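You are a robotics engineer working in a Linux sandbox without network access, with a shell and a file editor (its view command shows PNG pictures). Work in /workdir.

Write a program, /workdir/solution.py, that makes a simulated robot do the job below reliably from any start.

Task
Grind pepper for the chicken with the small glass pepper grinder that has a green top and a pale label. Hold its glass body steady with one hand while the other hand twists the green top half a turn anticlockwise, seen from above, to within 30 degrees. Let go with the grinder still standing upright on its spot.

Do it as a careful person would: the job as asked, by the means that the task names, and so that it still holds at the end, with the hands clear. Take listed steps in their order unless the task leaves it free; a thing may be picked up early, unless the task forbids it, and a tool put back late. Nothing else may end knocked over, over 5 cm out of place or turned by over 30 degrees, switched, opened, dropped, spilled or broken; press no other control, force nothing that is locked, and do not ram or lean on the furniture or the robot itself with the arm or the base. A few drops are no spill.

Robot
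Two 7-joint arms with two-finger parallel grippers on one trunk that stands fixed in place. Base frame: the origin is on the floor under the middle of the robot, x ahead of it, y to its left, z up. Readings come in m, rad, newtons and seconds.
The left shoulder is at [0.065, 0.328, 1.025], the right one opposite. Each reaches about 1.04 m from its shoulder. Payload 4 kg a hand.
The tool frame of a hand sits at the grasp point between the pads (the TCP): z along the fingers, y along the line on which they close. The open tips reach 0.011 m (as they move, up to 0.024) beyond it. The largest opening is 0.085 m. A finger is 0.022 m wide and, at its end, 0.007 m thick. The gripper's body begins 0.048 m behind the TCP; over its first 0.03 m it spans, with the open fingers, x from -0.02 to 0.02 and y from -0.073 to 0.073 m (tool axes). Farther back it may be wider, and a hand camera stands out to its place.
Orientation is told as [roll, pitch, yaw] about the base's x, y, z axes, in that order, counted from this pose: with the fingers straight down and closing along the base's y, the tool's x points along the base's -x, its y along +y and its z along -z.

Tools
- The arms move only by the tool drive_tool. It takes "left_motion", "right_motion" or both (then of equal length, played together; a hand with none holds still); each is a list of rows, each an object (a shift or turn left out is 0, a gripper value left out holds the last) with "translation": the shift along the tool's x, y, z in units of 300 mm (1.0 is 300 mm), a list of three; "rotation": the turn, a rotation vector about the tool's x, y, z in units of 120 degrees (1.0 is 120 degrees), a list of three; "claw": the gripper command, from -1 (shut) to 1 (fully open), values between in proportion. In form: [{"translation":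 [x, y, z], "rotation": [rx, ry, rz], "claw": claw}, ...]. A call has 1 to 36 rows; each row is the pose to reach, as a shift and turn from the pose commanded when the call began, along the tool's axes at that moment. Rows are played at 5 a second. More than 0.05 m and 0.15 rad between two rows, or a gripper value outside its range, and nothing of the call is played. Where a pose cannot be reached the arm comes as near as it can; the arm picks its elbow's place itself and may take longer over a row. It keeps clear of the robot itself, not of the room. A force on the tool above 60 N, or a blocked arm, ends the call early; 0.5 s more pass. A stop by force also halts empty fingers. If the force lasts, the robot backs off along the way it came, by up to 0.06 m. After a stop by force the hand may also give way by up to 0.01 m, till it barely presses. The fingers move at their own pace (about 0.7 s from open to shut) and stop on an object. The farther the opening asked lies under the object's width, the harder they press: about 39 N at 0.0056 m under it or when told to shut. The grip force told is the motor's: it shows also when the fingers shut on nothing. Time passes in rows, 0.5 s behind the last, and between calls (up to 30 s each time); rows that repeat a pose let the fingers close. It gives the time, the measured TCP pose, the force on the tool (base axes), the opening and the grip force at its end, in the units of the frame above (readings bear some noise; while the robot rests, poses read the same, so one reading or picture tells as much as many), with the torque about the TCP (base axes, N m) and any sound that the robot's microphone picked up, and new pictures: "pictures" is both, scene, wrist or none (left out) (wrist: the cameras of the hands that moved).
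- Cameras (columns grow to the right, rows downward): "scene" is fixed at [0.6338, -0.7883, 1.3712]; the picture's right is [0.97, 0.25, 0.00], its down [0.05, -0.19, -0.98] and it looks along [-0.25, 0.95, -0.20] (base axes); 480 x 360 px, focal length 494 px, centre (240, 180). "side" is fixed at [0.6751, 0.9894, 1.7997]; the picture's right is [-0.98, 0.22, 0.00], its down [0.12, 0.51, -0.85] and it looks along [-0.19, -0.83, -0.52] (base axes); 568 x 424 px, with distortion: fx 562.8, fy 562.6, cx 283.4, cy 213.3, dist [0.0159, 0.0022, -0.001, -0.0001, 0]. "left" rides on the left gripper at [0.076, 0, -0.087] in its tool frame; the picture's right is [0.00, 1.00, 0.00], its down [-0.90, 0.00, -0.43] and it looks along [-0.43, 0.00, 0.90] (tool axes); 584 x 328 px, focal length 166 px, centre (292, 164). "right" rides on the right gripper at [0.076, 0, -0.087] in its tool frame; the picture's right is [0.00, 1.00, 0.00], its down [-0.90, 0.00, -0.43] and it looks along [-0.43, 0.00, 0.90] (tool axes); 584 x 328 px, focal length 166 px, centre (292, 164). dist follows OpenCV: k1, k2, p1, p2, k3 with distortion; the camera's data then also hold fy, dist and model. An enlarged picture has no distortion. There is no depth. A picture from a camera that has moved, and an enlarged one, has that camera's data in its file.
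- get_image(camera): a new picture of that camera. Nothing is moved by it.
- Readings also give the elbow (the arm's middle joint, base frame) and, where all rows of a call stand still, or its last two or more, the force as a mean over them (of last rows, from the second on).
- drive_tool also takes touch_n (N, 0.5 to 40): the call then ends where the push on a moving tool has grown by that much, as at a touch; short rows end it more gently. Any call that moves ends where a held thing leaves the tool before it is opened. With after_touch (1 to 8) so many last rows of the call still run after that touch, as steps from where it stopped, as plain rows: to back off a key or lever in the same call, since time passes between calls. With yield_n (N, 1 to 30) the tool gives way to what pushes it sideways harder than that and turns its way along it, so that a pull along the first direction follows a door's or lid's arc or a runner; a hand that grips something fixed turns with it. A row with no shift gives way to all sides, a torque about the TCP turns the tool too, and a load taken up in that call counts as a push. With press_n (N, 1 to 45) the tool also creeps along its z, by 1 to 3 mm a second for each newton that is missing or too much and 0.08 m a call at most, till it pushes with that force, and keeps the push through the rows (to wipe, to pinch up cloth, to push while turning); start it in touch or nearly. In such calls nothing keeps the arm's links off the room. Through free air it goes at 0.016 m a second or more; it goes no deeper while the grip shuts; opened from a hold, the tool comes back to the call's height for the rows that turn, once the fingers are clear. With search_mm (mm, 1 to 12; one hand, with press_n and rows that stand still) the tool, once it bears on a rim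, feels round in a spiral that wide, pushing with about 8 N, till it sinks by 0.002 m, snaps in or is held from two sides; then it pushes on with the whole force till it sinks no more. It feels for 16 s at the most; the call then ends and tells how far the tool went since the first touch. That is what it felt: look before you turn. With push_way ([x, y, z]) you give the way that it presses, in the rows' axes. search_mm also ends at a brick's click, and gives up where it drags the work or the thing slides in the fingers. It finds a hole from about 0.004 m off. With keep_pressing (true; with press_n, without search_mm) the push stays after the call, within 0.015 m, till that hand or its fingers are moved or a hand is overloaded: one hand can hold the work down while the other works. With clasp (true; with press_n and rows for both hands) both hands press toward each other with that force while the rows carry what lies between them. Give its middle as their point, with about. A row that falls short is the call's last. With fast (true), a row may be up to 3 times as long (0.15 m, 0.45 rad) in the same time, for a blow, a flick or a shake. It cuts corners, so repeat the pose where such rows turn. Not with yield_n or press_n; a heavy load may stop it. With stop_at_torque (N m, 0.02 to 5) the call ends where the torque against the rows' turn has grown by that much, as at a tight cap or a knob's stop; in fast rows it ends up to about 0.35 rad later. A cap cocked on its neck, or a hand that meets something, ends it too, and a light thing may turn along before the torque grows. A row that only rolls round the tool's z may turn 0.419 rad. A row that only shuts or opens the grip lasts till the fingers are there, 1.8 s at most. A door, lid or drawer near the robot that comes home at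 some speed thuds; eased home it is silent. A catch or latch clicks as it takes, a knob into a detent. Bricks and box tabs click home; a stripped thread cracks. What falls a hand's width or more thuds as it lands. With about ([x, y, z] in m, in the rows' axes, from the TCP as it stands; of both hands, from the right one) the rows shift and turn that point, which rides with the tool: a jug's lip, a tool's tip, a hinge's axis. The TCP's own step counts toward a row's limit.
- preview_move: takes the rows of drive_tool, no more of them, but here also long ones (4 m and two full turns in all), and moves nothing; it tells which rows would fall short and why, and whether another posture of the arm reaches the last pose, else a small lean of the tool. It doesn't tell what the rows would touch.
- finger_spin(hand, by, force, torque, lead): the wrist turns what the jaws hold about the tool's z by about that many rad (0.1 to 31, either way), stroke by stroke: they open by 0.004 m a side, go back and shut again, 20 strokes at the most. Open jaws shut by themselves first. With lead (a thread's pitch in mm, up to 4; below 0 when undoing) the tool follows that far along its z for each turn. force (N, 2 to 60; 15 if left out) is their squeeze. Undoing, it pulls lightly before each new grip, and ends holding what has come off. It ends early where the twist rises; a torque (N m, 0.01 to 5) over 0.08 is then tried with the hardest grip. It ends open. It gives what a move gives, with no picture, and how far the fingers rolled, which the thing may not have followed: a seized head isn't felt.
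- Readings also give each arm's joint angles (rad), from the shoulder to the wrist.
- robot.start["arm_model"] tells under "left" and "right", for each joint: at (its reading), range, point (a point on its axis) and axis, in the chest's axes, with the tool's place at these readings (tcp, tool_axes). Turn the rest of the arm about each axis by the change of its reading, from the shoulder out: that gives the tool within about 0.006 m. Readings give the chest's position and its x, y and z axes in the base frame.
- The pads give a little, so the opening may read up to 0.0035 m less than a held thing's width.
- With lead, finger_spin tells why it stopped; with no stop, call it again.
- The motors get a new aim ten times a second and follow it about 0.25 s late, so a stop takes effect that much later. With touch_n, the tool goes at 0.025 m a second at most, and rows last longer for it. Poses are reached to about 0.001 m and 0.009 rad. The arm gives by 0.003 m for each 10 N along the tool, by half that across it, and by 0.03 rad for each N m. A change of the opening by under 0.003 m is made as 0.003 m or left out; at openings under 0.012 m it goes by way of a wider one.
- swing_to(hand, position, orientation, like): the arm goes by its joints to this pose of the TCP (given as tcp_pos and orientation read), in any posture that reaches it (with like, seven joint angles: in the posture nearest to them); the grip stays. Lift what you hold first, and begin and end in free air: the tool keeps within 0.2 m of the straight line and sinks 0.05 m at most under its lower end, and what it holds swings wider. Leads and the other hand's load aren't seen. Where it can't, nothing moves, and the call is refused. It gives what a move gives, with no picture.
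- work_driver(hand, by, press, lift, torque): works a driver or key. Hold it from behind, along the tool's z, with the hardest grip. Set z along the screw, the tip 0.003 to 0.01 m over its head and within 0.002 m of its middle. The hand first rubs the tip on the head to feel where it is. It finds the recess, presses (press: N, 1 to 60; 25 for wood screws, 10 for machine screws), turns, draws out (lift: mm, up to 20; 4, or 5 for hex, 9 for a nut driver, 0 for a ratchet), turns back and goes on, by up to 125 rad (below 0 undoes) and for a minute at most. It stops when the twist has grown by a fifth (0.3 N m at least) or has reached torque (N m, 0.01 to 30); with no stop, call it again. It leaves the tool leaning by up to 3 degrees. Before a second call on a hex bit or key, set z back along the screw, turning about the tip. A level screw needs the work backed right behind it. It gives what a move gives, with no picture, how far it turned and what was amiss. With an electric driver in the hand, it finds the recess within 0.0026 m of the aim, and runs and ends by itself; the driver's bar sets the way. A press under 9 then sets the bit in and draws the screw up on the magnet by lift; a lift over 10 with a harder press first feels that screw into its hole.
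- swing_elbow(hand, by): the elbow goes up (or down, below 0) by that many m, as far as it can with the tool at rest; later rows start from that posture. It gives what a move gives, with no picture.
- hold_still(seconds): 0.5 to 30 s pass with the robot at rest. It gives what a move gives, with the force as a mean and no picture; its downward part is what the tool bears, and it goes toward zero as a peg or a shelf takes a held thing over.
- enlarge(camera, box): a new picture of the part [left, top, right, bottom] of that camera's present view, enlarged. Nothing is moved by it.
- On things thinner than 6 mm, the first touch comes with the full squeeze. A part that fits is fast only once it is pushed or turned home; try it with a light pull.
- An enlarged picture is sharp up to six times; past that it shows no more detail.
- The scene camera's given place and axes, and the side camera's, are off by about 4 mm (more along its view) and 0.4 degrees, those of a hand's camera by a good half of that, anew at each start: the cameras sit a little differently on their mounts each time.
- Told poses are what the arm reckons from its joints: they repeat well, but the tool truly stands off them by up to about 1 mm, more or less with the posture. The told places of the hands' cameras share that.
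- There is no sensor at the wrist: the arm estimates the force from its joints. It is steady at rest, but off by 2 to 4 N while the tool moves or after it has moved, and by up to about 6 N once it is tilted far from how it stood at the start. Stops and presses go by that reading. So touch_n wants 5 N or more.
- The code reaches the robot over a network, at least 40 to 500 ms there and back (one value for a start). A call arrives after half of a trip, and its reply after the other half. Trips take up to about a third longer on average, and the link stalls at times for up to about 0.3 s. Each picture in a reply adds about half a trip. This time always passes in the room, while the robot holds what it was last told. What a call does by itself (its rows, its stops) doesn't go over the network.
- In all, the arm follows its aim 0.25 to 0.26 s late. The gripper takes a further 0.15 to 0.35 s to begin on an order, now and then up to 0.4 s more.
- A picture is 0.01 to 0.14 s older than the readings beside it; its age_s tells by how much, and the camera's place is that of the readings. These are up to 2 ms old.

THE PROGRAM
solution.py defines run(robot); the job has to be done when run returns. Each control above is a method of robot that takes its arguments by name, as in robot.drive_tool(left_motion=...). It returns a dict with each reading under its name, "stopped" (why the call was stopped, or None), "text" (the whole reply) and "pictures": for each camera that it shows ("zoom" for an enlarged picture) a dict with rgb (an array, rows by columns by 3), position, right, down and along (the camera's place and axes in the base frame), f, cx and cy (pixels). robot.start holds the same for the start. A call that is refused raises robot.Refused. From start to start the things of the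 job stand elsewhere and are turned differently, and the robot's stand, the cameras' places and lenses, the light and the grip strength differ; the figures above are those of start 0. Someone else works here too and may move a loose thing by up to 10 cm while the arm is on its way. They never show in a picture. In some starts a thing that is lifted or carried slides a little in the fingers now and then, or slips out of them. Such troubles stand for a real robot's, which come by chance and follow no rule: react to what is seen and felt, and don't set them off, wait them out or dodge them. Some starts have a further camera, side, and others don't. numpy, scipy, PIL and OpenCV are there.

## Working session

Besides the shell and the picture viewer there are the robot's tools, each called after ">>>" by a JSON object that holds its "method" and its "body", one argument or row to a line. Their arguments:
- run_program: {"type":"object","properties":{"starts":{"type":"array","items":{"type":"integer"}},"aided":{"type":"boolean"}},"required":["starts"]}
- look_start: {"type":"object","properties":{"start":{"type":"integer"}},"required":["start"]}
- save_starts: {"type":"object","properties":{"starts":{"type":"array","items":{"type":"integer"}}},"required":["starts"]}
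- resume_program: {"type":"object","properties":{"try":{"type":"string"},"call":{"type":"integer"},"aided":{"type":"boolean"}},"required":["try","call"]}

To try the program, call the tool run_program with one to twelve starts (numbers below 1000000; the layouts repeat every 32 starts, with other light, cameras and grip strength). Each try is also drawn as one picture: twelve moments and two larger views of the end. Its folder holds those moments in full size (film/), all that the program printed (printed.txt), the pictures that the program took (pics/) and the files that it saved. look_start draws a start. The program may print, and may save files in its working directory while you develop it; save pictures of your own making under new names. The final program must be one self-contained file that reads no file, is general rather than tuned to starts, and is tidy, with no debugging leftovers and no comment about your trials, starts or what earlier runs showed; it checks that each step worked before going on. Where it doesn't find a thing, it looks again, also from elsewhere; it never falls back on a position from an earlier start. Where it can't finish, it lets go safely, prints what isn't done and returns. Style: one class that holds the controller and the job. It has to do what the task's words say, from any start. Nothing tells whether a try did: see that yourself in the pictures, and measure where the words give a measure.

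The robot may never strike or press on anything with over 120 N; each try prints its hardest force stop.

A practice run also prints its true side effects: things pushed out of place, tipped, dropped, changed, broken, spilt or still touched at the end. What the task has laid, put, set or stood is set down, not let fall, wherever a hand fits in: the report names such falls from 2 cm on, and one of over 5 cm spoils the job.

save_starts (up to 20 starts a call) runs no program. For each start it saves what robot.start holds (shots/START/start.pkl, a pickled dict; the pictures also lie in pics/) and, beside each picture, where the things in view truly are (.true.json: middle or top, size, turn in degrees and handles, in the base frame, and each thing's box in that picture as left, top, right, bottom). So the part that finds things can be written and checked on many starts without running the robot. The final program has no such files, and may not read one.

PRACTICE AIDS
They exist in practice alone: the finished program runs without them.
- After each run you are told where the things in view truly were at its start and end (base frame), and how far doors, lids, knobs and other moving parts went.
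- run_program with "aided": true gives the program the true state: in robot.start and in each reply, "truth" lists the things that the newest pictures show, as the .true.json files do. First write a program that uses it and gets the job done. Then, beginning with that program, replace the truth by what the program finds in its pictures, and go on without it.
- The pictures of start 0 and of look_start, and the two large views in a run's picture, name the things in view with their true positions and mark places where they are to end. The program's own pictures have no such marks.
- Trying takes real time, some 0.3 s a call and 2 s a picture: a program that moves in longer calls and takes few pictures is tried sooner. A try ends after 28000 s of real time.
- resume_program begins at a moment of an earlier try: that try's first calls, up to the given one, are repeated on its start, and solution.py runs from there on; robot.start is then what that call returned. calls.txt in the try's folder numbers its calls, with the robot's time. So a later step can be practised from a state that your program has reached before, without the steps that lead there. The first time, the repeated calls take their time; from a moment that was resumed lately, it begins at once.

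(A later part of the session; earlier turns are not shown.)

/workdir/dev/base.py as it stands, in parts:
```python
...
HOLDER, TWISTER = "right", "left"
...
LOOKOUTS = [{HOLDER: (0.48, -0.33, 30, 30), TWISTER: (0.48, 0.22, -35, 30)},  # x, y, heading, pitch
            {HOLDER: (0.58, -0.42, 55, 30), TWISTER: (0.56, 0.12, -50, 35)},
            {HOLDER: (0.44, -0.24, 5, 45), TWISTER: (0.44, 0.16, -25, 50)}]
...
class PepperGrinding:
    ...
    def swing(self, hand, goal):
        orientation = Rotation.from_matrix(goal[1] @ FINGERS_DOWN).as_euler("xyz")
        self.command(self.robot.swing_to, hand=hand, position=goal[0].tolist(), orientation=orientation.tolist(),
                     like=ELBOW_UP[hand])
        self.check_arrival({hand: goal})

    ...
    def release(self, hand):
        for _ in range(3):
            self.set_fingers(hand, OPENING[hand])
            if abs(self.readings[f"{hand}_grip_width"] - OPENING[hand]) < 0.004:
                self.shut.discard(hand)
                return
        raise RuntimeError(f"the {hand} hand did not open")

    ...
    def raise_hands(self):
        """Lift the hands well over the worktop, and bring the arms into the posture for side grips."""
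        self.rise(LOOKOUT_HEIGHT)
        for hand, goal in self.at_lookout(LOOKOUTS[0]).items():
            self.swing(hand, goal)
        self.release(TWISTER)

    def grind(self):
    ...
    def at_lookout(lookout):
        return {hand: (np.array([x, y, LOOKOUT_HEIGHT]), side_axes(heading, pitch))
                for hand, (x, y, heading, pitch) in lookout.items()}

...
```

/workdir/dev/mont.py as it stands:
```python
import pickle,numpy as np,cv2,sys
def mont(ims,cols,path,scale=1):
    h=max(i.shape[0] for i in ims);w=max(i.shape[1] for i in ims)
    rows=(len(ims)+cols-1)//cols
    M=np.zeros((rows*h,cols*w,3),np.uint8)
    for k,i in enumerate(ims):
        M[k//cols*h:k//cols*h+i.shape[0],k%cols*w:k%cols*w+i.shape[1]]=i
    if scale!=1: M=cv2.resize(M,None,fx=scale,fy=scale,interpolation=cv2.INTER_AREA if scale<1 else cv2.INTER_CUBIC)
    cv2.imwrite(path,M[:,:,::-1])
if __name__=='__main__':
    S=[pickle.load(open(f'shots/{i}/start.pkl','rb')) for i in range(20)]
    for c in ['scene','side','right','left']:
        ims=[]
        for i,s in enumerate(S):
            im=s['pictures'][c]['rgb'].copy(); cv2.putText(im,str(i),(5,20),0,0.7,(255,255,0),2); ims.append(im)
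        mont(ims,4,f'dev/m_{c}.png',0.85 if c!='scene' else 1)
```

```bash
cd /workdir && python dev/ana.py 'runs/007_*'; python dev/ana.py -d runs/007_start6 | sed -n 28,52p | cut -c1-210; ls runs/007_start6/film
```

```text
007_start0 calls 44 t106 F6.2 openF0.2 elL y0.12 z1.36 elR y-0.29 z1.28 holdmove [0.8 0.7 0.5] F3 f0:0 F3 f0:0 F3 f1:22 F3 f2:2 f2:1 f2:1 f2:0 f2:2 c2 F3  
007_start1 calls 52 t126 F8.2 openF0.1 elL y0.10 z1.34 elR y-0.29 z1.29 holdmove [1.6 1.3 0.5] F3 f2:2 f2:2 f2:1 f2:1 f2:2 c2 F3 f2:2 f2:2 f2:1 f2:0 f2:2 c2 F3  
007_start17 calls 56 t134 F4.7 openF0.2 elL y0.07 z1.17 elR y-0.29 z1.14 holdmove [51.9  5.5 13.2] F3 f2:4 f2:1 f2:0 f2:1 f2:1 F3 f2:6 f2:2 f2:1 f2:1 f2:1 c2 F3  
007_start3 calls 38 t99 F3.6 openF0.3 elL y0.00 z1.25 elR y-0.16 z1.17 holdmove [0.7 1.4 0.4] F3 f2:2 f2:0 f2:0 f2:1 f2:1 c2 F3  
007_start6 calls 68 t149 F9.1 openF0.2 elL y0.09 z1.10 elR y-0.28 z1.10 holdmove [ 11.8 134.7  14.5] F3 f2:4 f2:1 f2:1 f2:1 f2:1 F3 f2:4 f2:1 f2:1 f2:1 f2:2 c2 F3  
27 call l+r t57  | [0.7903, -0.1542, 1.0995] F [-0.3  3.2 -6.4] w0.0744/0 | [0.8116, -0.3861, 1.0025] F [-1.2  6.5 -2.6] w0.0853/0 el [0.34, 0.19, 1.3] 0.0
   NOTE follow 2 [0.8795, -0.2465, 1.0736] [-0.1  0.8 -0.1] err [-1.5 -3.5 -1.4]
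29 call l+r t58  | [0.7894, -0.1536, 1.0993] F [-0.4  2.8 -5.4] w0.0744/0 | [0.834, -0.3393, 0.9973] F [-3.1  7.1 -2.7] w0.0853/0 el [0.34, 0.19, 1.31] 0.0
   NOTE follow 2 [0.8796, -0.2459, 1.0731] [ 0.1  0.6 -0.5] err [-1.4 -2.9 -1.9]
31 call l+r t60  | [0.79, -0.1527, 1.099] F [-0.5  2.8 -5.7] w0.0744/0 | [0.8537, -0.2986, 0.9947] F [-2.8  8.2 -2.6] w0.0853/0 el [0.34, 0.19, 1.31] 0.0
   NOTE follow 2 [0.8793, -0.2458, 1.0723] [-0.3  0.1 -0.8] err [-1.7 -2.8 -2.7]
33 call l+r t62  | [0.7896, -0.1534, 1.0972] F [-0.2  3.2 -6. ] w0.0744/0 | [0.878, -0.2486, 0.989] F [-2.4  7.5 -2.7] w0.0853/0 el [0.34, 0.19, 1.3] 0.0
   NOTE follow 2 [0.8796, -0.2468, 1.0734] [ 0.2 -1.1  1.2] err [-1.4 -3.8 -1.6]
35 call r t64  | [0.7895, -0.1537, 1.0972] F [-0.2  3.2 -6. ] w0.0744/0 | [0.8778, -0.2489, 0.9888] F [-2.5  7.5 -1.9] w0.0608/41 el [0.34, 0.19, 1.3] 0.0
36 call l+r t65  | [0.8171, -0.1831, 1.074] F [-1.2  3.1 -5.2] w0.0744/0 | [0.8778, -0.2489, 0.9888] F [-2.4  6.6 -2.9] w0.0608/40 el [0.36, 0.17, 1.27] 0.0
   NOTE centre 2 [0.8794, -0.2464, 1.074] err [-1.6 -3.4 -1. ]
38 call l t67  | [0.8319, -0.171, 1.0746] F [-0.5  2.9 -5.5] w0.0744/0 | [0.8778, -0.249, 0.9888] F [-2.4  7.  -2.3] w0.0608/41 el [0.4, 0.19, 1.24] 0.0
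39 call l t69  | [0.8791, -0.2461, 1.0645] F [-1.   3.1 -5.7] w0.0744/0 | [0.8778, -0.249, 0.9888] F [-3.   6.8 -2.4] w0.0608/41 el [0.43, 0.15, 1.11] 0.0
40 call l t70  | [0.8803, -0.2446, 1.0648] F [ 1.4  4.3 -5.2] w0.0516/41 | [0.8772, -0.2505, 0.9891] F [-4.2  6.  -3.1] w0.0608/41 el [0.43, 0.15, 1.11] -0.4
41 call l t72  | [0.8804, -0.2448, 1.0645] F [ 1.4  5.2 -4.6] w0.0512/41 | [0.8773, -0.2509, 0.9891] F [-4.5  4.2 -0.9] w0.0608/41 el [0.37, 0.09, 1.18] 18.9
42 call l t74  | [0.8793, -0.2468, 1.0642] F [-0.7  3.3 -4.9] w0.0740/0 | [0.8776, -0.2487, 0.9888] F [-2.7  7.9 -2.2] w0.0608/41 el [0.37, 0.09, 1.18] 19.0
43 call l t76  | [0.8796, -0.2464, 1.0639] F [-0.1  3.7 -5.3] w0.0740/0 | [0.8777, -0.2492, 0.9888] F [-2.4  7.4 -2.3] w0.0608/41 el [0.43, 0.15, 1.11] 19.0
44 call l t78  | [0.8804, -0.245, 1.0641] F [ 0.4  6.3 -5.5] w0.0516/41 | [0.8775, -0.2503, 0.9888] F [-3.1  5.2 -2.6] w0.0608/41 el [0.43, 0.15, 1.11] 18.9
45 call l t80  | [0.8805, -0.2451, 1.0639] F [ 2.7  5.2 -6.9] w0.0516/41 | [0.8771, -0.2504, 0.9889] F [-5.7  5.4 -2.6] w0.0608/41 el [0.37, 0.09, 1.18] 38.2
46 call l t82  | [0.8788, -0.2461, 1.0648] F [-0.2  4.5 -6.8] w0.0740/0 | [0.8774, -0.249, 0.9888] F [-3.9  8.3 -2.6] w0.0608/40 el [0.37, 0.09, 1.18] 38.4
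47 call l t84  | [0.8783, -0.2468, 1.0637] F [ 0.1  2.9 -5.4] w0.0740/0 | [0.8775, -0.2491, 0.9888] F [-3.5  8.4 -2.6] w0.0608/41 el [0.43, 0.16, 1.11] 38.4
48 call l t87  | [0.8802, -0.2446, 1.0641] F [ 1.9  4.  -5.7] w0.0516/41 | [0.8773, -0.2504, 0.989] F [-4.   5.5 -3.5] w0.0608/41 el [0.43, 0.16, 1.11] 38.4
49 call l t89  | [0.8803, -0.2448, 1.064] F [ 1.3  4.4 -4.6] w0.0516/40 | [0.8774, -0.2508, 0.9891] F [-3.1  5.7 -2.2] w0.0608/40 el [0.37, 0.1, 1.18] 58.2
50 call l t91  | [0.8805, -0.2463, 1.0642] F [-0.2  1.7 -4.2] w0.0740/0 | [0.8775, -0.2489, 0.989] F [-1.   7.2 -1.9] w0.0608/41 el [0.37, 0.1, 1.18] 58.4
51 call l t94  | [0.8797, -0.2461, 1.0642] F [-0.8  1.9 -6.6] w0.0740/0 | [0.8775, -0.2493, 0.989] F [-1.5  6.  -2.1] w0.0608/40 el [0.43, 0.16, 1.12] 58.4
00_0s.png
01_21s.png
02_29s.png
03_47s.png
04_57s.png
05_70s.png
06_82s.png
07_95s.png
08_108s.png
09_127s.png
10_143s.png
11_149s.png
```

View /workdir/runs/007_start6/film.png

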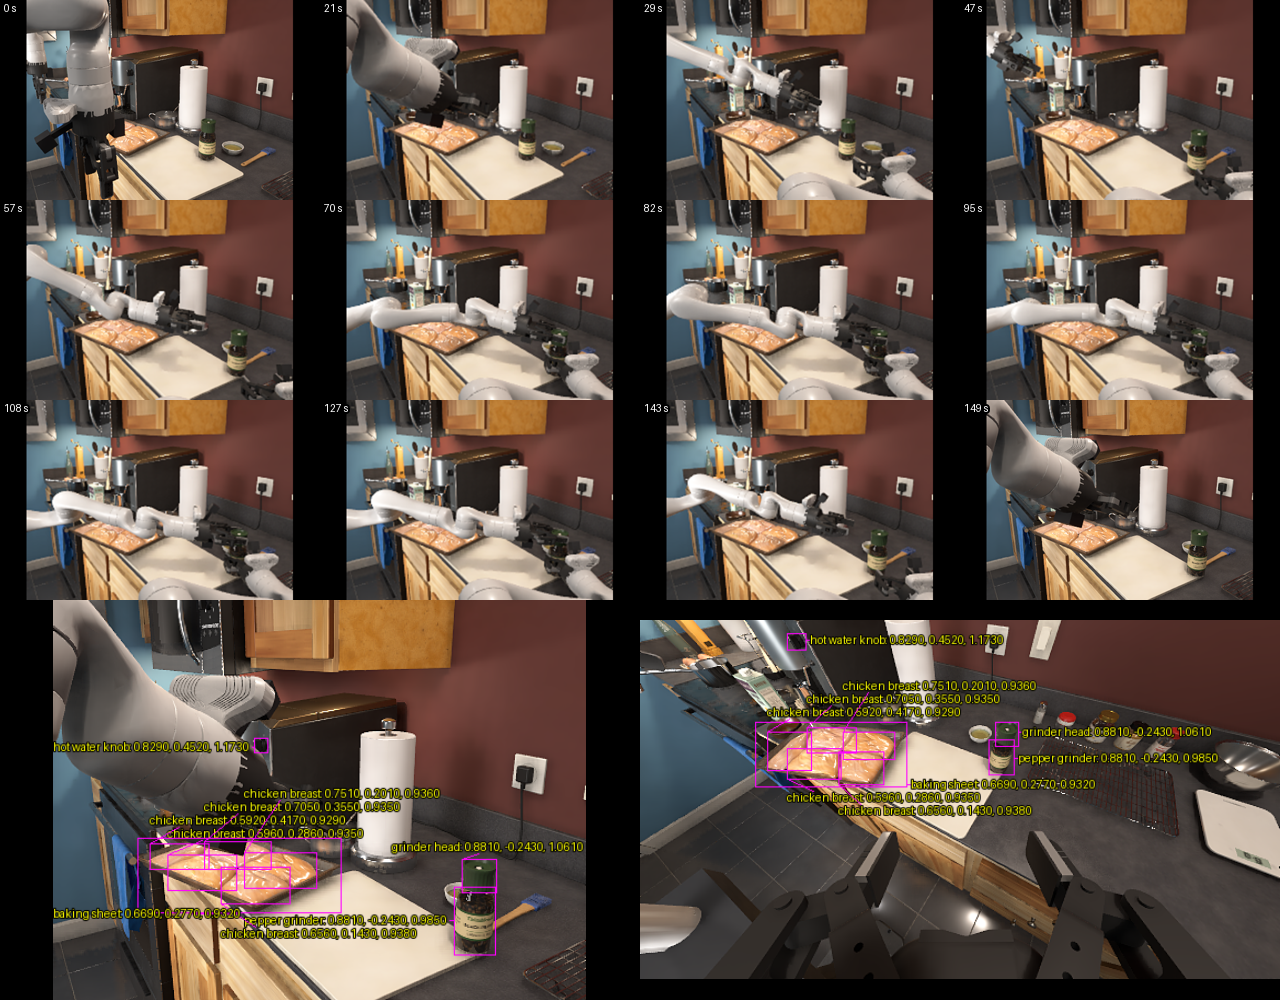

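```bash
cd /workdir && grep -v '#DEV' dev/base.py | cat -s > /tmp/s.py; python - <<'E'
import re
s=''.join(l for l in open('/workdir/dev/base.py') if '#DEV' not in l)
s=re.sub(r'\n{4,}','\n\n\n',s)
open('/workdir/solution.py','w').write(s)
E
python -m pyflakes solution.py 2>/dev/null; awk 'length>120' solution.py; wc -l solution.py; sed -n 1,50p solution.py; sed -n '/^def sightings/,/^class/p' solution.py; tail -22 solution.py
```

```text
451 solution.py
"""Grind pepper: the right hand holds the grinder's glass body while the left hand twists its green top.

Both hands come from the side, so the grinder never leaves its spot. The half turn is made in
several strokes, since the twisting hand has only a narrow fan of directions to work in.
"""
import math
from types import SimpleNamespace

import cv2
import numpy as np
from scipy.spatial.transform import Rotation

HOLDER, TWISTER = "right", "left"
UP = np.array([0.0, 0.0, 1.0])
FINGERS_DOWN = np.diag([-1.0, 1.0, -1.0])

# The grinder, in m. Its place is always told by the middle of the top's upper face.
BODY_WIDTH = 0.061
TOP_WIDTH = 0.052
TOP_HEIGHT = 0.039
RIM = [(0.0255, 0.0), (0.026, 0.003), (0.0258, 0.007)]  # circles of its outline: radius, depth under the face
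SKIRT = [(0.024, TOP_HEIGHT)]
HOLD_DEPTH = 0.083
TWIST_DEPTH = 0.010

# The robot, in m and degrees. A heading is the fingers' direction seen from above.
FULL_OPENING = 0.085
OPENING = {HOLDER: FULL_OPENING, TWISTER: 0.074}
WRIST_TO_TCP = 0.312
WRIST_REACH = 0.722
HOLD_PITCH = 4
HOLD_HEADING_LIMIT = 80
TWIST_HEADING_LIMIT = -65
HANDS_APART = 100
ELBOW_UP = {HOLDER: [-0.62, -0.18, 0.0, 1.96, -1.08, 1.10, 1.54],
            TWISTER: [-0.21, -0.25, 0.0, 2.01, -1.03, 0.84, 1.34]}
LOOKOUT_HEIGHT = 1.25
LOOKOUTS = [{HOLDER: (0.48, -0.33, 30, 30), TWISTER: (0.48, 0.22, -35, 30)},  # x, y, heading, pitch
            {HOLDER: (0.58, -0.42, 55, 30), TWISTER: (0.56, 0.12, -50, 35)},
            {HOLDER: (0.44, -0.24, 5, 45), TWISTER: (0.44, 0.16, -25, 50)}]
APPROACH = [(0.15, 0.15), (0.15, 0.0), (0.10, 0.0), (0.055, 0.0), (0.0, 0.0)]  # the holder's stages: back, up

HALF_TURN = 180
TURN_SLACK = 8
ATTEMPTS = 5


def side_axes(heading, pitch):
    """Tool axes with the fingers along a heading, pitched down, closing level and with the camera on top."""
    heading, pitch = math.radians(heading), math.radians(pitch)
def sightings(views, guess):
    """A (place, inverse covariance) for each view that shows the top: sure across the sight, vague along it."""
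    found = []
    for view in views:
        top = fit_top(view, guess)
        if top is not None:
            distance = np.linalg.norm(top - view.eye)
            along = np.outer(top - view.eye, top - view.eye) / distance ** 2
            found.append((top, (np.eye(3) - along) / (0.0012 + 0.007 * distance ** 2) ** 2
                          + along / (0.003 + 0.08 * distance ** 2) ** 2))
    return found


def fuse(evidence):
    """The place that agrees best with all of these (place, inverse covariance)."""
    return np.linalg.solve(sum(weight for _, weight in evidence), sum(weight @ place for place, weight in evidence))


class PepperGrinding:
        if not held:
            raise RuntimeError("a hand lost its grip on the grinder")

    def let_go(self):
        """Take the hands off the grinder, the holder last, and lift them higher than its top."""
        try:
            self.withdraw(TWISTER)
        finally:
            self.withdraw(HOLDER)
        if self.top is not None:
            self.rise(self.top[2] + 0.065)

    def check_standing(self):
        """The top shows at the same place and height as before only if the grinder stands upright on its spot."""
        spot = self.top
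        self.find_top()
        if np.linalg.norm(self.top - spot) > 0.02:
            raise RuntimeError("the grinder does not stand upright on its spot")


def run(robot):
    PepperGrinding(robot).run()
```

```bash
cd /workdir && python - <<'E'
s=open('dev/base.py').read()
def rep(a,b):
    global s
    assert s.count(a)==1,a
    s=s.replace(a,b)
rep('''HOLD_DEPTH = 0.083
TWIST_DEPTH = 0.010
''','''HOLD_DEPTH = 0.083  # how far under that face each hand grips
TWIST_DEPTH = 0.010
''')
rep('''WRIST_REACH = 0.722
''','''WRIST_REACH = 0.722  # from the shoulder, just short of a straight arm
''')
rep('''TWIST_HEADING_LIMIT = -65
HANDS_APART = 100
''','''TWIST_HEADING_LIMIT = -65  # keeps the forearms on the robot's side of the grinder
HANDS_APART = 100  # the least difference of headings at which the hands clear each other
''')
rep('''        for hand, goal in self.at_lookout(LOOKOUTS[0]).items():
            self.swing(hand, goal)
        self.release(TWISTER)
''','''        for hand in (HOLDER, TWISTER):
            for lookout in LOOKOUTS:
                try:
                    self.swing(hand, self.at_lookout(lookout)[hand])
                    break
                except RuntimeError as trouble:
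                    print(f"Trying another lookout: {trouble}.")
            else:
                raise RuntimeError(f"the {hand} arm did not get into its working posture")
        self.release(TWISTER)
''')
open('dev/base.py','w').write(s)
import re
s=''.join(l for l in s.splitlines(True) if '#DEV' not in l)
open('solution.py','w').write(re.sub(r'\n{4,}','\n\n\n',s))
E
python -c "import solution"; awk 'length>120' solution.py; grep -n "DEV\|pickle\|open(\|truth" solution.py; md5sum solution.py
```

```text
926399e9f387f21819fa75b5dbfd70d3  solution.py
```

>>> {"method": "run_program", "body": {
  "starts": [20,21,22,23,24,25,26,27,28,29,30,31]
}}

```text
start 20: the program ran to its end; ended at 92 s after 35 calls; force stops 0; side effects: none; picture: runs/008_start20/film.png
truly, at the start (base frame, m): pepper grinder middle [0.67, -0.241, 0.985], turned -160.0 degrees; grinder head middle [0.67, -0.241, 1.061], turned to -0.0 degrees (shut 0.0, open 360.0); chicken breast middle [0.492, 0.367, 0.929]; chicken breast middle [0.496, 0.236, 0.935]; baking sheet middle [0.569, 0.226, 0.932], turned -72.0 degrees; chicken breast middle [0.605, 0.305, 0.935]; brown dish middle [0.564, 0.514, 0.928], turned -90.0 degrees; chicken breast middle [0.556, 0.093, 0.938]; carton cap middle [0.612, 0.619, 1.088], turned -90.0 degrees; chicken breast middle [0.651, 0.151, 0.936]; steel milk jug middle [0.702, 0.484, 0.998], turned -85.0 degrees; stock carton middle [0.612, 0.619, 1.002], turned -90.0 degrees; cutting board middle [0.655, -0.12, 0.919], turned -90.0 degrees; drip grid middle [0.717, 0.501, 0.955], turned -90.0 degrees; drip tray middle [0.717, 0.501, 0.934], turned -90.0 degrees
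truly, at the end (base frame, m): pepper grinder middle [0.669, -0.241, 0.985], turned -161.0 degrees; grinder head middle [0.669, -0.241, 1.061], turned to 179.4 degrees (shut 0.0, open 360.0); chicken breast middle [0.496, 0.236, 0.935]; hot water knob middle [0.729, 0.402, 1.173], turned to 0.0 degrees (shut 0.0, open 90.0); baking sheet middle [0.569, 0.227, 0.932], turned -73.0 degrees; chicken breast middle [0.556, 0.093, 0.938]; chicken breast middle [0.605, 0.305, 0.935]; chicken breast middle [0.492, 0.367, 0.929]; chicken breast middle [0.651, 0.151, 0.936]; cutting board middle [0.655, -0.12, 0.919], turned -90.0 degrees; steel milk jug middle [0.702, 0.484, 0.998], turned -85.0 degrees; brown dish middle [0.564, 0.514, 0.928], turned -90.0 degrees; sugar bowl lid middle [0.836, 0.22, 0.981], turned 10.0 degrees; carton cap middle [0.612, 0.619, 1.088], turned -90.0 degrees
truly, parts that move: grinder head turns from 0 (shut) to 360 (open) degrees: -0 at the start, -0 to 179.4 on the way, 179.4 at the end; hot water knob turns from 0 (shut) to 90 (open) degrees: 0 at the start, 0 to 0 on the way, 0 at the end; cutlery drawer slides from 0 (shut) to 420 (open) mm: 0 at the start, 0 to 0 on the way, 0 at the end
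Done: the top is turned by 179 degrees, and the grinder stands on its spot.

start 21: the program ran to its end; ended at 97 s after 35 calls; force stops 0; side effects: none; picture: runs/008_start21/film.png
truly, at the start (base frame, m): pepper grinder middle [0.682, -0.098, 0.985], turned -153.0 degrees; grinder head middle [0.682, -0.098, 1.061], turned to -0.0 degrees (shut 0.0, open 360.0); chicken breast middle [0.546, 0.286, 0.935]; chicken breast middle [0.542, 0.417, 0.929]; baking sheet middle [0.619, 0.276, 0.932], turned -72.0 degrees; chicken breast middle [0.655, 0.355, 0.935]; chicken breast middle [0.606, 0.143, 0.938]; brown dish middle [0.614, 0.564, 0.928], turned -90.0 degrees; chicken breast middle [0.701, 0.201, 0.936]; hot water knob middle [0.779, 0.452, 1.173], turned to 0.0 degrees (shut 0.0, open 90.0); carton cap middle [0.662, 0.669, 1.088], turned -90.0 degrees
truly, at the end (base frame, m): pepper grinder middle [0.682, -0.099, 0.985], turned -153.0 degrees; grinder head middle [0.682, -0.099, 1.061], turned to 178.4 degrees (shut 0.0, open 360.0); chicken breast middle [0.546, 0.286, 0.935]; chicken breast middle [0.606, 0.143, 0.938]; baking sheet middle [0.619, 0.277, 0.932], turned -73.0 degrees; chicken breast middle [0.542, 0.417, 0.929]; chicken breast middle [0.655, 0.355, 0.935]; chicken breast middle [0.701, 0.201, 0.936]; hot water knob middle [0.779, 0.452, 1.173], turned to 0.0 degrees (shut 0.0, open 90.0)
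truly, parts that move: grinder head turns from 0 (shut) to 360 (open) degrees: -0 at the start, -0 to 178.4 on the way, 178.4 at the end; hot water knob turns from 0 (shut) to 90 (open) degrees: 0 at the start, 0 to 0 on the way, 0 at the end; cutlery drawer slides from 0 (shut) to 420 (open) mm: 0 at the start, 0 to 0 on the way, 0 at the end
Done: the top is turned by 179 degrees, and the grinder stands on its spot.

start 22: the program ran to its end; ended at 81 s after 35 calls; force stops 0; side effects: none; picture: runs/008_start22/film.png
truly, at the start (base frame, m): pepper grinder middle [0.745, -0.077, 0.985], turned -93.0 degrees; grinder head middle [0.745, -0.077, 1.061], turned to -0.0 degrees (shut 0.0, open 360.0); chicken breast middle [0.592, 0.367, 0.929]; chicken breast middle [0.596, 0.236, 0.935]; baking sheet middle [0.669, 0.226, 0.932], turned -72.0 degrees; chicken breast middle [0.705, 0.305, 0.935]; brown dish middle [0.664, 0.514, 0.928], turned -90.0 degrees; chicken breast middle [0.656, 0.093, 0.938]; carton cap middle [0.712, 0.619, 1.088], turned -90.0 degrees
truly, at the end (base frame, m): pepper grinder middle [0.746, -0.077, 0.985], turned -93.0 degrees; grinder head middle [0.746, -0.077, 1.061], turned to 179.0 degrees (shut 0.0, open 360.0); chicken breast middle [0.596, 0.236, 0.935]; chicken breast middle [0.592, 0.367, 0.929]; baking sheet middle [0.669, 0.227, 0.932], turned -73.0 degrees; chicken breast middle [0.656, 0.093, 0.938]; chicken breast middle [0.705, 0.305, 0.935]; hot water knob middle [0.829, 0.402, 1.173], turned to 0.0 degrees (shut 0.0, open 90.0); chicken breast middle [0.751, 0.151, 0.936]
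truly, parts that move: grinder head turns from 0 (shut) to 360 (open) degrees: -0 at the start, -0 to 179 on the way, 179 at the end; hot water knob turns from 0 (shut) to 90 (open) degrees: 0 at the start, 0 to 0 on the way, 0 at the end; mixing drawer slides from 0 (shut) to 420 (open) mm: 0 at the start, 0 to 0 on the way, 0 at the end
Done: the top is turned by 179 degrees, and the grinder stands on its spot.

start 23: the program ran to its end; ended at 100 s after 35 calls; force stops 0; side effects: none; picture: runs/008_start23/film.png
truly, at the start (base frame, m): pepper grinder middle [0.669, -0.085, 0.985], turned 72.0 degrees; grinder head middle [0.669, -0.085, 1.061], turned to -0.0 degrees (shut 0.0, open 360.0); chicken breast middle [0.546, 0.336, 0.935]; chicken breast middle [0.542, 0.467, 0.929]; baking sheet middle [0.619, 0.326, 0.932], turned -72.0 degrees; chicken breast middle [0.606, 0.193, 0.938]; chicken breast middle [0.655, 0.405, 0.935]; chicken breast middle [0.701, 0.251, 0.936]; brown dish middle [0.614, 0.614, 0.928], turned -90.0 degrees; hot water knob middle [0.779, 0.502, 1.173], turned to 0.0 degrees (shut 0.0, open 90.0)
truly, at the end (base frame, m): pepper grinder middle [0.667, -0.084, 0.985], turned 72.0 degrees; grinder head middle [0.667, -0.084, 1.061], turned to 178.4 degrees (shut 0.0, open 360.0); chicken breast middle [0.606, 0.193, 0.938]; chicken breast middle [0.546, 0.336, 0.935]; baking sheet middle [0.619, 0.327, 0.932], turned -73.0 degrees; chicken breast middle [0.701, 0.251, 0.936]; chicken breast middle [0.655, 0.405, 0.935]; chicken breast middle [0.542, 0.467, 0.929]; hot water knob middle [0.779, 0.502, 1.173], turned to 0.0 degrees (shut 0.0, open 90.0)
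truly, parts that move: grinder head turns from 0 (shut) to 360 (open) degrees: -0 at the start, -0 to 178.4 on the way, 178.4 at the end; hot water knob turns from 0 (shut) to 90 (open) degrees: 0 at the start, 0 to 0 on the way, 0 at the end; cutlery drawer slides from 0 (shut) to 420 (open) mm: 0 at the start, 0 to 0 on the way, 0 at the end
Done: the top is turned by 179 degrees, and the grinder stands on its spot.

start 24: the program ran to its end; ended at 85 s after 35 calls; force stops 0; side effects: none; picture: runs/008_start24/film.png
truly, at the start (base frame, m): pepper grinder middle [0.765, 0.018, 0.985], turned 73.0 degrees; grinder head middle [0.765, 0.018, 1.061], turned to -0.0 degrees (shut 0.0, open 360.0); chicken breast middle [0.496, 0.336, 0.935]; chicken breast middle [0.492, 0.467, 0.929]; baking sheet middle [0.569, 0.326, 0.932], turned -72.0 degrees; chicken breast middle [0.556, 0.193, 0.938]; chicken breast middle [0.605, 0.405, 0.935]; chicken breast middle [0.651, 0.251, 0.936]; hot water knob middle [0.729, 0.502, 1.173], turned to 0.0 degrees (shut 0.0, open 90.0); brown dish middle [0.564, 0.614, 0.928], turned -90.0 degrees; steel milk jug middle [0.702, 0.584, 0.998], turned -85.0 degrees
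truly, at the end (base frame, m): pepper grinder middle [0.762, 0.018, 0.985], turned 73.0 degrees; grinder head middle [0.762, 0.018, 1.061], turned to 180.5 degrees (shut 0.0, open 360.0); chicken breast middle [0.556, 0.193, 0.938]; chicken breast middle [0.496, 0.336, 0.935]; baking sheet middle [0.569, 0.327, 0.932], turned -73.0 degrees; chicken breast middle [0.651, 0.251, 0.936]; hot water knob middle [0.729, 0.502, 1.173], turned to 0.0 degrees (shut 0.0, open 90.0); chicken breast middle [0.605, 0.405, 0.935]; chicken breast middle [0.492, 0.467, 0.929]; cutting board middle [0.655, -0.02, 0.919], turned -90.0 degrees
truly, parts that move: grinder head turns from 0 (shut) to 360 (open) degrees: -0 at the start, -0.1 to 180.5 on the way, 180.5 at the end; hot water knob turns from 0 (shut) to 90 (open) degrees: 0 at the start, 0 to 0 on the way, 0 at the end
Done: the top is turned by 179 degrees, and the grinder stands on its spot.

start 25: the program ran to its end; ended at 103 s after 35 calls; force stops 0; side effects: none; picture: runs/008_start25/film.png
truly, at the start (base frame, m): pepper grinder middle [0.735, -0.21, 0.985], turned 161.0 degrees; grinder head middle [0.735, -0.21, 1.061], turned to -0.0 degrees (shut 0.0, open 360.0); chicken breast middle [0.546, 0.286, 0.935]; chicken breast middle [0.542, 0.417, 0.929]; baking sheet middle [0.619, 0.276, 0.932], turned -72.0 degrees; chicken breast middle [0.655, 0.355, 0.935]; chicken breast middle [0.606, 0.143, 0.938]; brown dish middle [0.614, 0.564, 0.928], turned -90.0 degrees; chicken breast middle [0.701, 0.201, 0.936]; hot water knob middle [0.779, 0.452, 1.173], turned to 0.0 degrees (shut 0.0, open 90.0); carton cap middle [0.662, 0.669, 1.088], turned -90.0 degrees
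truly, at the end (base frame, m): pepper grinder middle [0.733, -0.21, 0.985], turned 162.0 degrees; grinder head middle [0.733, -0.21, 1.061], turned to 179.6 degrees (shut 0.0, open 360.0); chicken breast middle [0.546, 0.286, 0.935]; chicken breast middle [0.606, 0.143, 0.938]; baking sheet middle [0.619, 0.277, 0.932], turned -73.0 degrees; chicken breast middle [0.542, 0.417, 0.929]; chicken breast middle [0.655, 0.355, 0.935]; chicken breast middle [0.701, 0.201, 0.936]; hot water knob middle [0.779, 0.452, 1.173], turned to 0.0 degrees (shut 0.0, open 90.0)
truly, parts that move: grinder head turns from 0 (shut) to 360 (open) degrees: -0 at the start, -0.2 to 179.6 on the way, 179.6 at the end; hot water knob turns from 0 (shut) to 90 (open) degrees: 0 at the start, 0 to 0 on the way, 0 at the end; mixing drawer slides from 0 (shut) to 420 (open) mm: 0 at the start, 0 to 0 on the way, 0 at the end
Done: the top is turned by 179 degrees, and the grinder stands on its spot.

start 26: the program ran to its end; ended at 94 s after 39 calls; force stops 0; side effects: none; picture: runs/008_start26/film.png
truly, at the start (base frame, m): pepper grinder middle [0.759, -0.253, 0.985], turned 18.0 degrees; grinder head middle [0.759, -0.253, 1.061], turned to -0.0 degrees (shut 0.0, open 360.0); chicken breast middle [0.592, 0.367, 0.929]; chicken breast middle [0.596, 0.236, 0.935]; baking sheet middle [0.669, 0.226, 0.932], turned -72.0 degrees; chicken breast middle [0.705, 0.305, 0.935]; brown dish middle [0.664, 0.514, 0.928], turned -90.0 degrees; chicken breast middle [0.656, 0.093, 0.938]; carton cap middle [0.712, 0.619, 1.088], turned -90.0 degrees
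truly, at the end (base frame, m): pepper grinder middle [0.757, -0.252, 0.985], turned 19.0 degrees; grinder head middle [0.757, -0.252, 1.061], turned to 179.4 degrees (shut 0.0, open 360.0); chicken breast middle [0.596, 0.236, 0.935]; chicken breast middle [0.592, 0.367, 0.929]; baking sheet middle [0.669, 0.227, 0.932], turned -73.0 degrees; chicken breast middle [0.656, 0.093, 0.938]; chicken breast middle [0.705, 0.305, 0.935]; hot water knob middle [0.829, 0.402, 1.173], turned to 0.0 degrees (shut 0.0, open 90.0); chicken breast middle [0.751, 0.151, 0.936]
truly, parts that move: grinder head turns from 0 (shut) to 360 (open) degrees: -0 at the start, -0 to 179.4 on the way, 179.4 at the end; hot water knob turns from 0 (shut) to 90 (open) degrees: 0 at the start, 0 to 0 on the way, 0 at the end; mixing drawer slides from 0 (shut) to 420 (open) mm: 0 at the start, 0 to 0 on the way, 0 at the end; cutlery drawer slides from 0 (shut) to 420 (open) mm: 0 at the start, 0 to 0 on the way, 0 at the end
Done: the top is turned by 180 degrees, and the grinder stands on its spot.

start 27: the program ran to its end; ended at 88 s after 35 calls; force stops 0; side effects: none; picture: runs/008_start27/film.png
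truly, at the start (base frame, m): pepper grinder middle [0.679, -0.153, 0.985], turned -52.0 degrees; grinder head middle [0.679, -0.153, 1.061], turned to -0.0 degrees (shut 0.0, open 360.0); chicken breast middle [0.546, 0.286, 0.935]; chicken breast middle [0.542, 0.417, 0.929]; baking sheet middle [0.619, 0.276, 0.932], turned -72.0 degrees; chicken breast middle [0.655, 0.355, 0.935]; chicken breast middle [0.606, 0.143, 0.938]; brown dish middle [0.614, 0.564, 0.928], turned -90.0 degrees; chicken breast middle [0.701, 0.201, 0.936]
truly, at the end (base frame, m): pepper grinder middle [0.677, -0.153, 0.985], turned -53.0 degrees; grinder head middle [0.677, -0.153, 1.061], turned to 179.5 degrees (shut 0.0, open 360.0); chicken breast middle [0.546, 0.286, 0.935]; chicken breast middle [0.606, 0.143, 0.938]; baking sheet middle [0.619, 0.277, 0.932], turned -73.0 degrees; chicken breast middle [0.542, 0.417, 0.929]; chicken breast middle [0.655, 0.355, 0.935]; chicken breast middle [0.701, 0.201, 0.936]; hot water knob middle [0.779, 0.452, 1.173], turned to 0.0 degrees (shut 0.0, open 90.0)
truly, parts that move: grinder head turns from 0 (shut) to 360 (open) degrees: -0 at the start, -0 to 179.5 on the way, 179.5 at the end; hot water knob turns from 0 (shut) to 90 (open) degrees: 0 at the start, 0 to 0 on the way, 0 at the end; mixing drawer slides from 0 (shut) to 420 (open) mm: 0 at the start, 0 to 0 on the way, 0 at the end; cutlery drawer slides from 0 (shut) to 420 (open) mm: 0 at the start, 0 to 0 on the way, 0 at the end
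Done: the top is turned by 179 degrees, and the grinder stands on its spot.

start 28: the program ran to its end; ended at 90 s after 35 calls; force stops 0; side effects: none; picture: runs/008_start28/film.png
truly, at the start (base frame, m): pepper grinder middle [0.656, 0.014, 0.985], turned -111.0 degrees; grinder head middle [0.656, 0.014, 1.061], turned to -0.0 degrees (shut 0.0, open 360.0); chicken breast middle [0.596, 0.336, 0.935]; chicken breast middle [0.592, 0.467, 0.929]; baking sheet middle [0.669, 0.326, 0.932], turned -72.0 degrees; chicken breast middle [0.656, 0.193, 0.938]; chicken breast middle [0.705, 0.405, 0.935]; chicken breast middle [0.751, 0.251, 0.936]
truly, at the end (base frame, m): pepper grinder middle [0.654, 0.015, 0.985], turned -110.0 degrees; grinder head middle [0.654, 0.015, 1.061], turned to 178.7 degrees (shut 0.0, open 360.0); chicken breast middle [0.596, 0.336, 0.935]; chicken breast middle [0.656, 0.193, 0.938]; baking sheet middle [0.669, 0.327, 0.932], turned -73.0 degrees; chicken breast middle [0.751, 0.251, 0.936]; chicken breast middle [0.592, 0.467, 0.929]; chicken breast middle [0.705, 0.405, 0.935]
truly, parts that move: grinder head turns from 0 (shut) to 360 (open) degrees: -0 at the start, -0.1 to 178.7 on the way, 178.7 at the end; mixing drawer slides from 0 (shut) to 420 (open) mm: 0 at the start, 0 to 0 on the way, 0 at the end
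Done: the top is turned by 179 degrees, and the grinder stands on its spot.

start 29: the program ran to its end; ended at 105 s after 39 calls; force stops 0; side effects: none; picture: runs/008_start29/film.png
truly, at the start (base frame, m): pepper grinder middle [0.823, -0.201, 0.985], turned 105.0 degrees; grinder head middle [0.823, -0.201, 1.061], turned to -0.0 degrees (shut 0.0, open 360.0); chicken breast middle [0.596, 0.286, 0.935]; chicken breast middle [0.592, 0.417, 0.929]; baking sheet middle [0.669, 0.276, 0.932], turned -72.0 degrees; chicken breast middle [0.705, 0.355, 0.935]; chicken breast middle [0.656, 0.143, 0.938]; brown dish middle [0.664, 0.564, 0.928], turned -90.0 degrees; chicken breast middle [0.751, 0.201, 0.936]
truly, at the end (base frame, m): pepper grinder middle [0.823, -0.202, 0.985], turned 103.0 degrees; grinder head middle [0.823, -0.202, 1.061], turned to 181.3 degrees (shut 0.0, open 360.0); chicken breast middle [0.596, 0.286, 0.935]; chicken breast middle [0.656, 0.143, 0.938]; baking sheet middle [0.669, 0.277, 0.932], turned -73.0 degrees; chicken breast middle [0.592, 0.417, 0.929]; chicken breast middle [0.705, 0.355, 0.935]; chicken breast middle [0.751, 0.201, 0.936]; hot water knob middle [0.829, 0.452, 1.173], turned to 0.0 degrees (shut 0.0, open 90.0)
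truly, parts that move: grinder head turns from 0 (shut) to 360 (open) degrees: -0 at the start, -0.1 to 181.3 on the way, 181.3 at the end; hot water knob turns from 0 (shut) to 90 (open) degrees: 0 at the start, 0 to 0 on the way, 0 at the end; dial turns from 0 (shut) to 355 (open) degrees: 0 at the start, 0 to 0 on the way, 0 at the end
Done: the top is turned by 180 degrees, and the grinder stands on its spot.

start 30: the program ran to its end; ended at 103 s after 39 calls; force stops 0; side effects: none; picture: runs/008_start30/film.png
truly, at the start (base frame, m): pepper grinder middle [0.851, -0.025, 0.985], turned 154.0 degrees; grinder head middle [0.851, -0.025, 1.061], turned to -0.0 degrees (shut 0.0, open 360.0); chicken breast middle [0.596, 0.286, 0.935]; chicken breast middle [0.592, 0.417, 0.929]; baking sheet middle [0.669, 0.276, 0.932], turned -72.0 degrees; chicken breast middle [0.705, 0.355, 0.935]; chicken breast middle [0.656, 0.143, 0.938]; brown dish middle [0.664, 0.564, 0.928], turned -90.0 degrees; chicken breast middle [0.751, 0.201, 0.936]
truly, at the end (base frame, m): pepper grinder middle [0.847, -0.023, 0.985], turned 157.0 degrees; grinder head middle [0.847, -0.023, 1.061], turned to 180.1 degrees (shut 0.0, open 360.0); chicken breast middle [0.596, 0.286, 0.935]; chicken breast middle [0.656, 0.143, 0.938]; baking sheet middle [0.669, 0.277, 0.932], turned -73.0 degrees; chicken breast middle [0.592, 0.417, 0.929]; chicken breast middle [0.705, 0.355, 0.935]; chicken breast middle [0.751, 0.201, 0.936]; hot water knob middle [0.829, 0.452, 1.173], turned to 0.0 degrees (shut 0.0, open 90.0)
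truly, parts that move: grinder head turns from 0 (shut) to 360 (open) degrees: -0 at the start, -0 to 180.1 on the way, 180.1 at the end; hot water knob turns from 0 (shut) to 90 (open) degrees: 0 at the start, 0 to 0 on the way, 0 at the end
Done: the top is turned by 180 degrees, and the grinder stands on its spot.

start 31: the program ran to its end; ended at 126 s after 43 calls; force stops 0; side effects: none; picture: runs/008_start31/film.png
truly, at the start (base frame, m): pepper grinder middle [0.829, -0.225, 0.985], turned 69.0 degrees; grinder head middle [0.829, -0.225, 1.061], turned to -0.0 degrees (shut 0.0, open 360.0); chicken breast middle [0.592, 0.367, 0.929]; chicken breast middle [0.596, 0.236, 0.935]; baking sheet middle [0.669, 0.226, 0.932], turned -72.0 degrees; chicken breast middle [0.705, 0.305, 0.935]; brown dish middle [0.664, 0.514, 0.928], turned -90.0 degrees; chicken breast middle [0.656, 0.093, 0.938]; carton cap middle [0.712, 0.619, 1.088], turned -90.0 degrees
truly, at the end (base frame, m): pepper grinder middle [0.827, -0.225, 0.985], turned 70.0 degrees; grinder head middle [0.827, -0.225, 1.061], turned to 179.6 degrees (shut 0.0, open 360.0); chicken breast middle [0.596, 0.236, 0.935]; chicken breast middle [0.592, 0.367, 0.929]; baking sheet middle [0.669, 0.227, 0.932], turned -73.0 degrees; chicken breast middle [0.656, 0.093, 0.938]; chicken breast middle [0.705, 0.305, 0.935]; hot water knob middle [0.829, 0.402, 1.173], turned to 0.0 degrees (shut 0.0, open 90.0); chicken breast middle [0.751, 0.151, 0.936]
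truly, parts that move: grinder head turns from 0 (shut) to 360 (open) degrees: -0 at the start, -0 to 179.6 on the way, 179.6 at the end; hot water knob turns from 0 (shut) to 90 (open) degrees: 0 at the start, 0 to 0 on the way, 0 at the end; dial turns from 0 (shut) to 355 (open) degrees: 0 at the start, 0 to 0 on the way, 0 at the end
Done: the top is turned by 180 degrees, and the grinder stands on its spot.
```

```bash
cd /workdir && python - <<'E'
import glob,cv2,sys,numpy as np
sys.path.insert(0,'dev')
from mont import mont
ims=[]
for d in sorted(glob.glob('runs/008_*')):
    f=sorted(glob.glob(d+'/film/*.png'))
    for k in (7,-1):
        im=cv2.resize(cv2.imread(f[k])[:,:,::-1],(300,225),interpolation=cv2.INTER_AREA).copy()
        cv2.putText(im,d[-2:]+(' mid' if k==7 else ' end'),(5,20),0,.6,(255,255,0),2); ims.append(im)
mont(ims,6,'dev/o.png')
E
```

```text
(no output)
```

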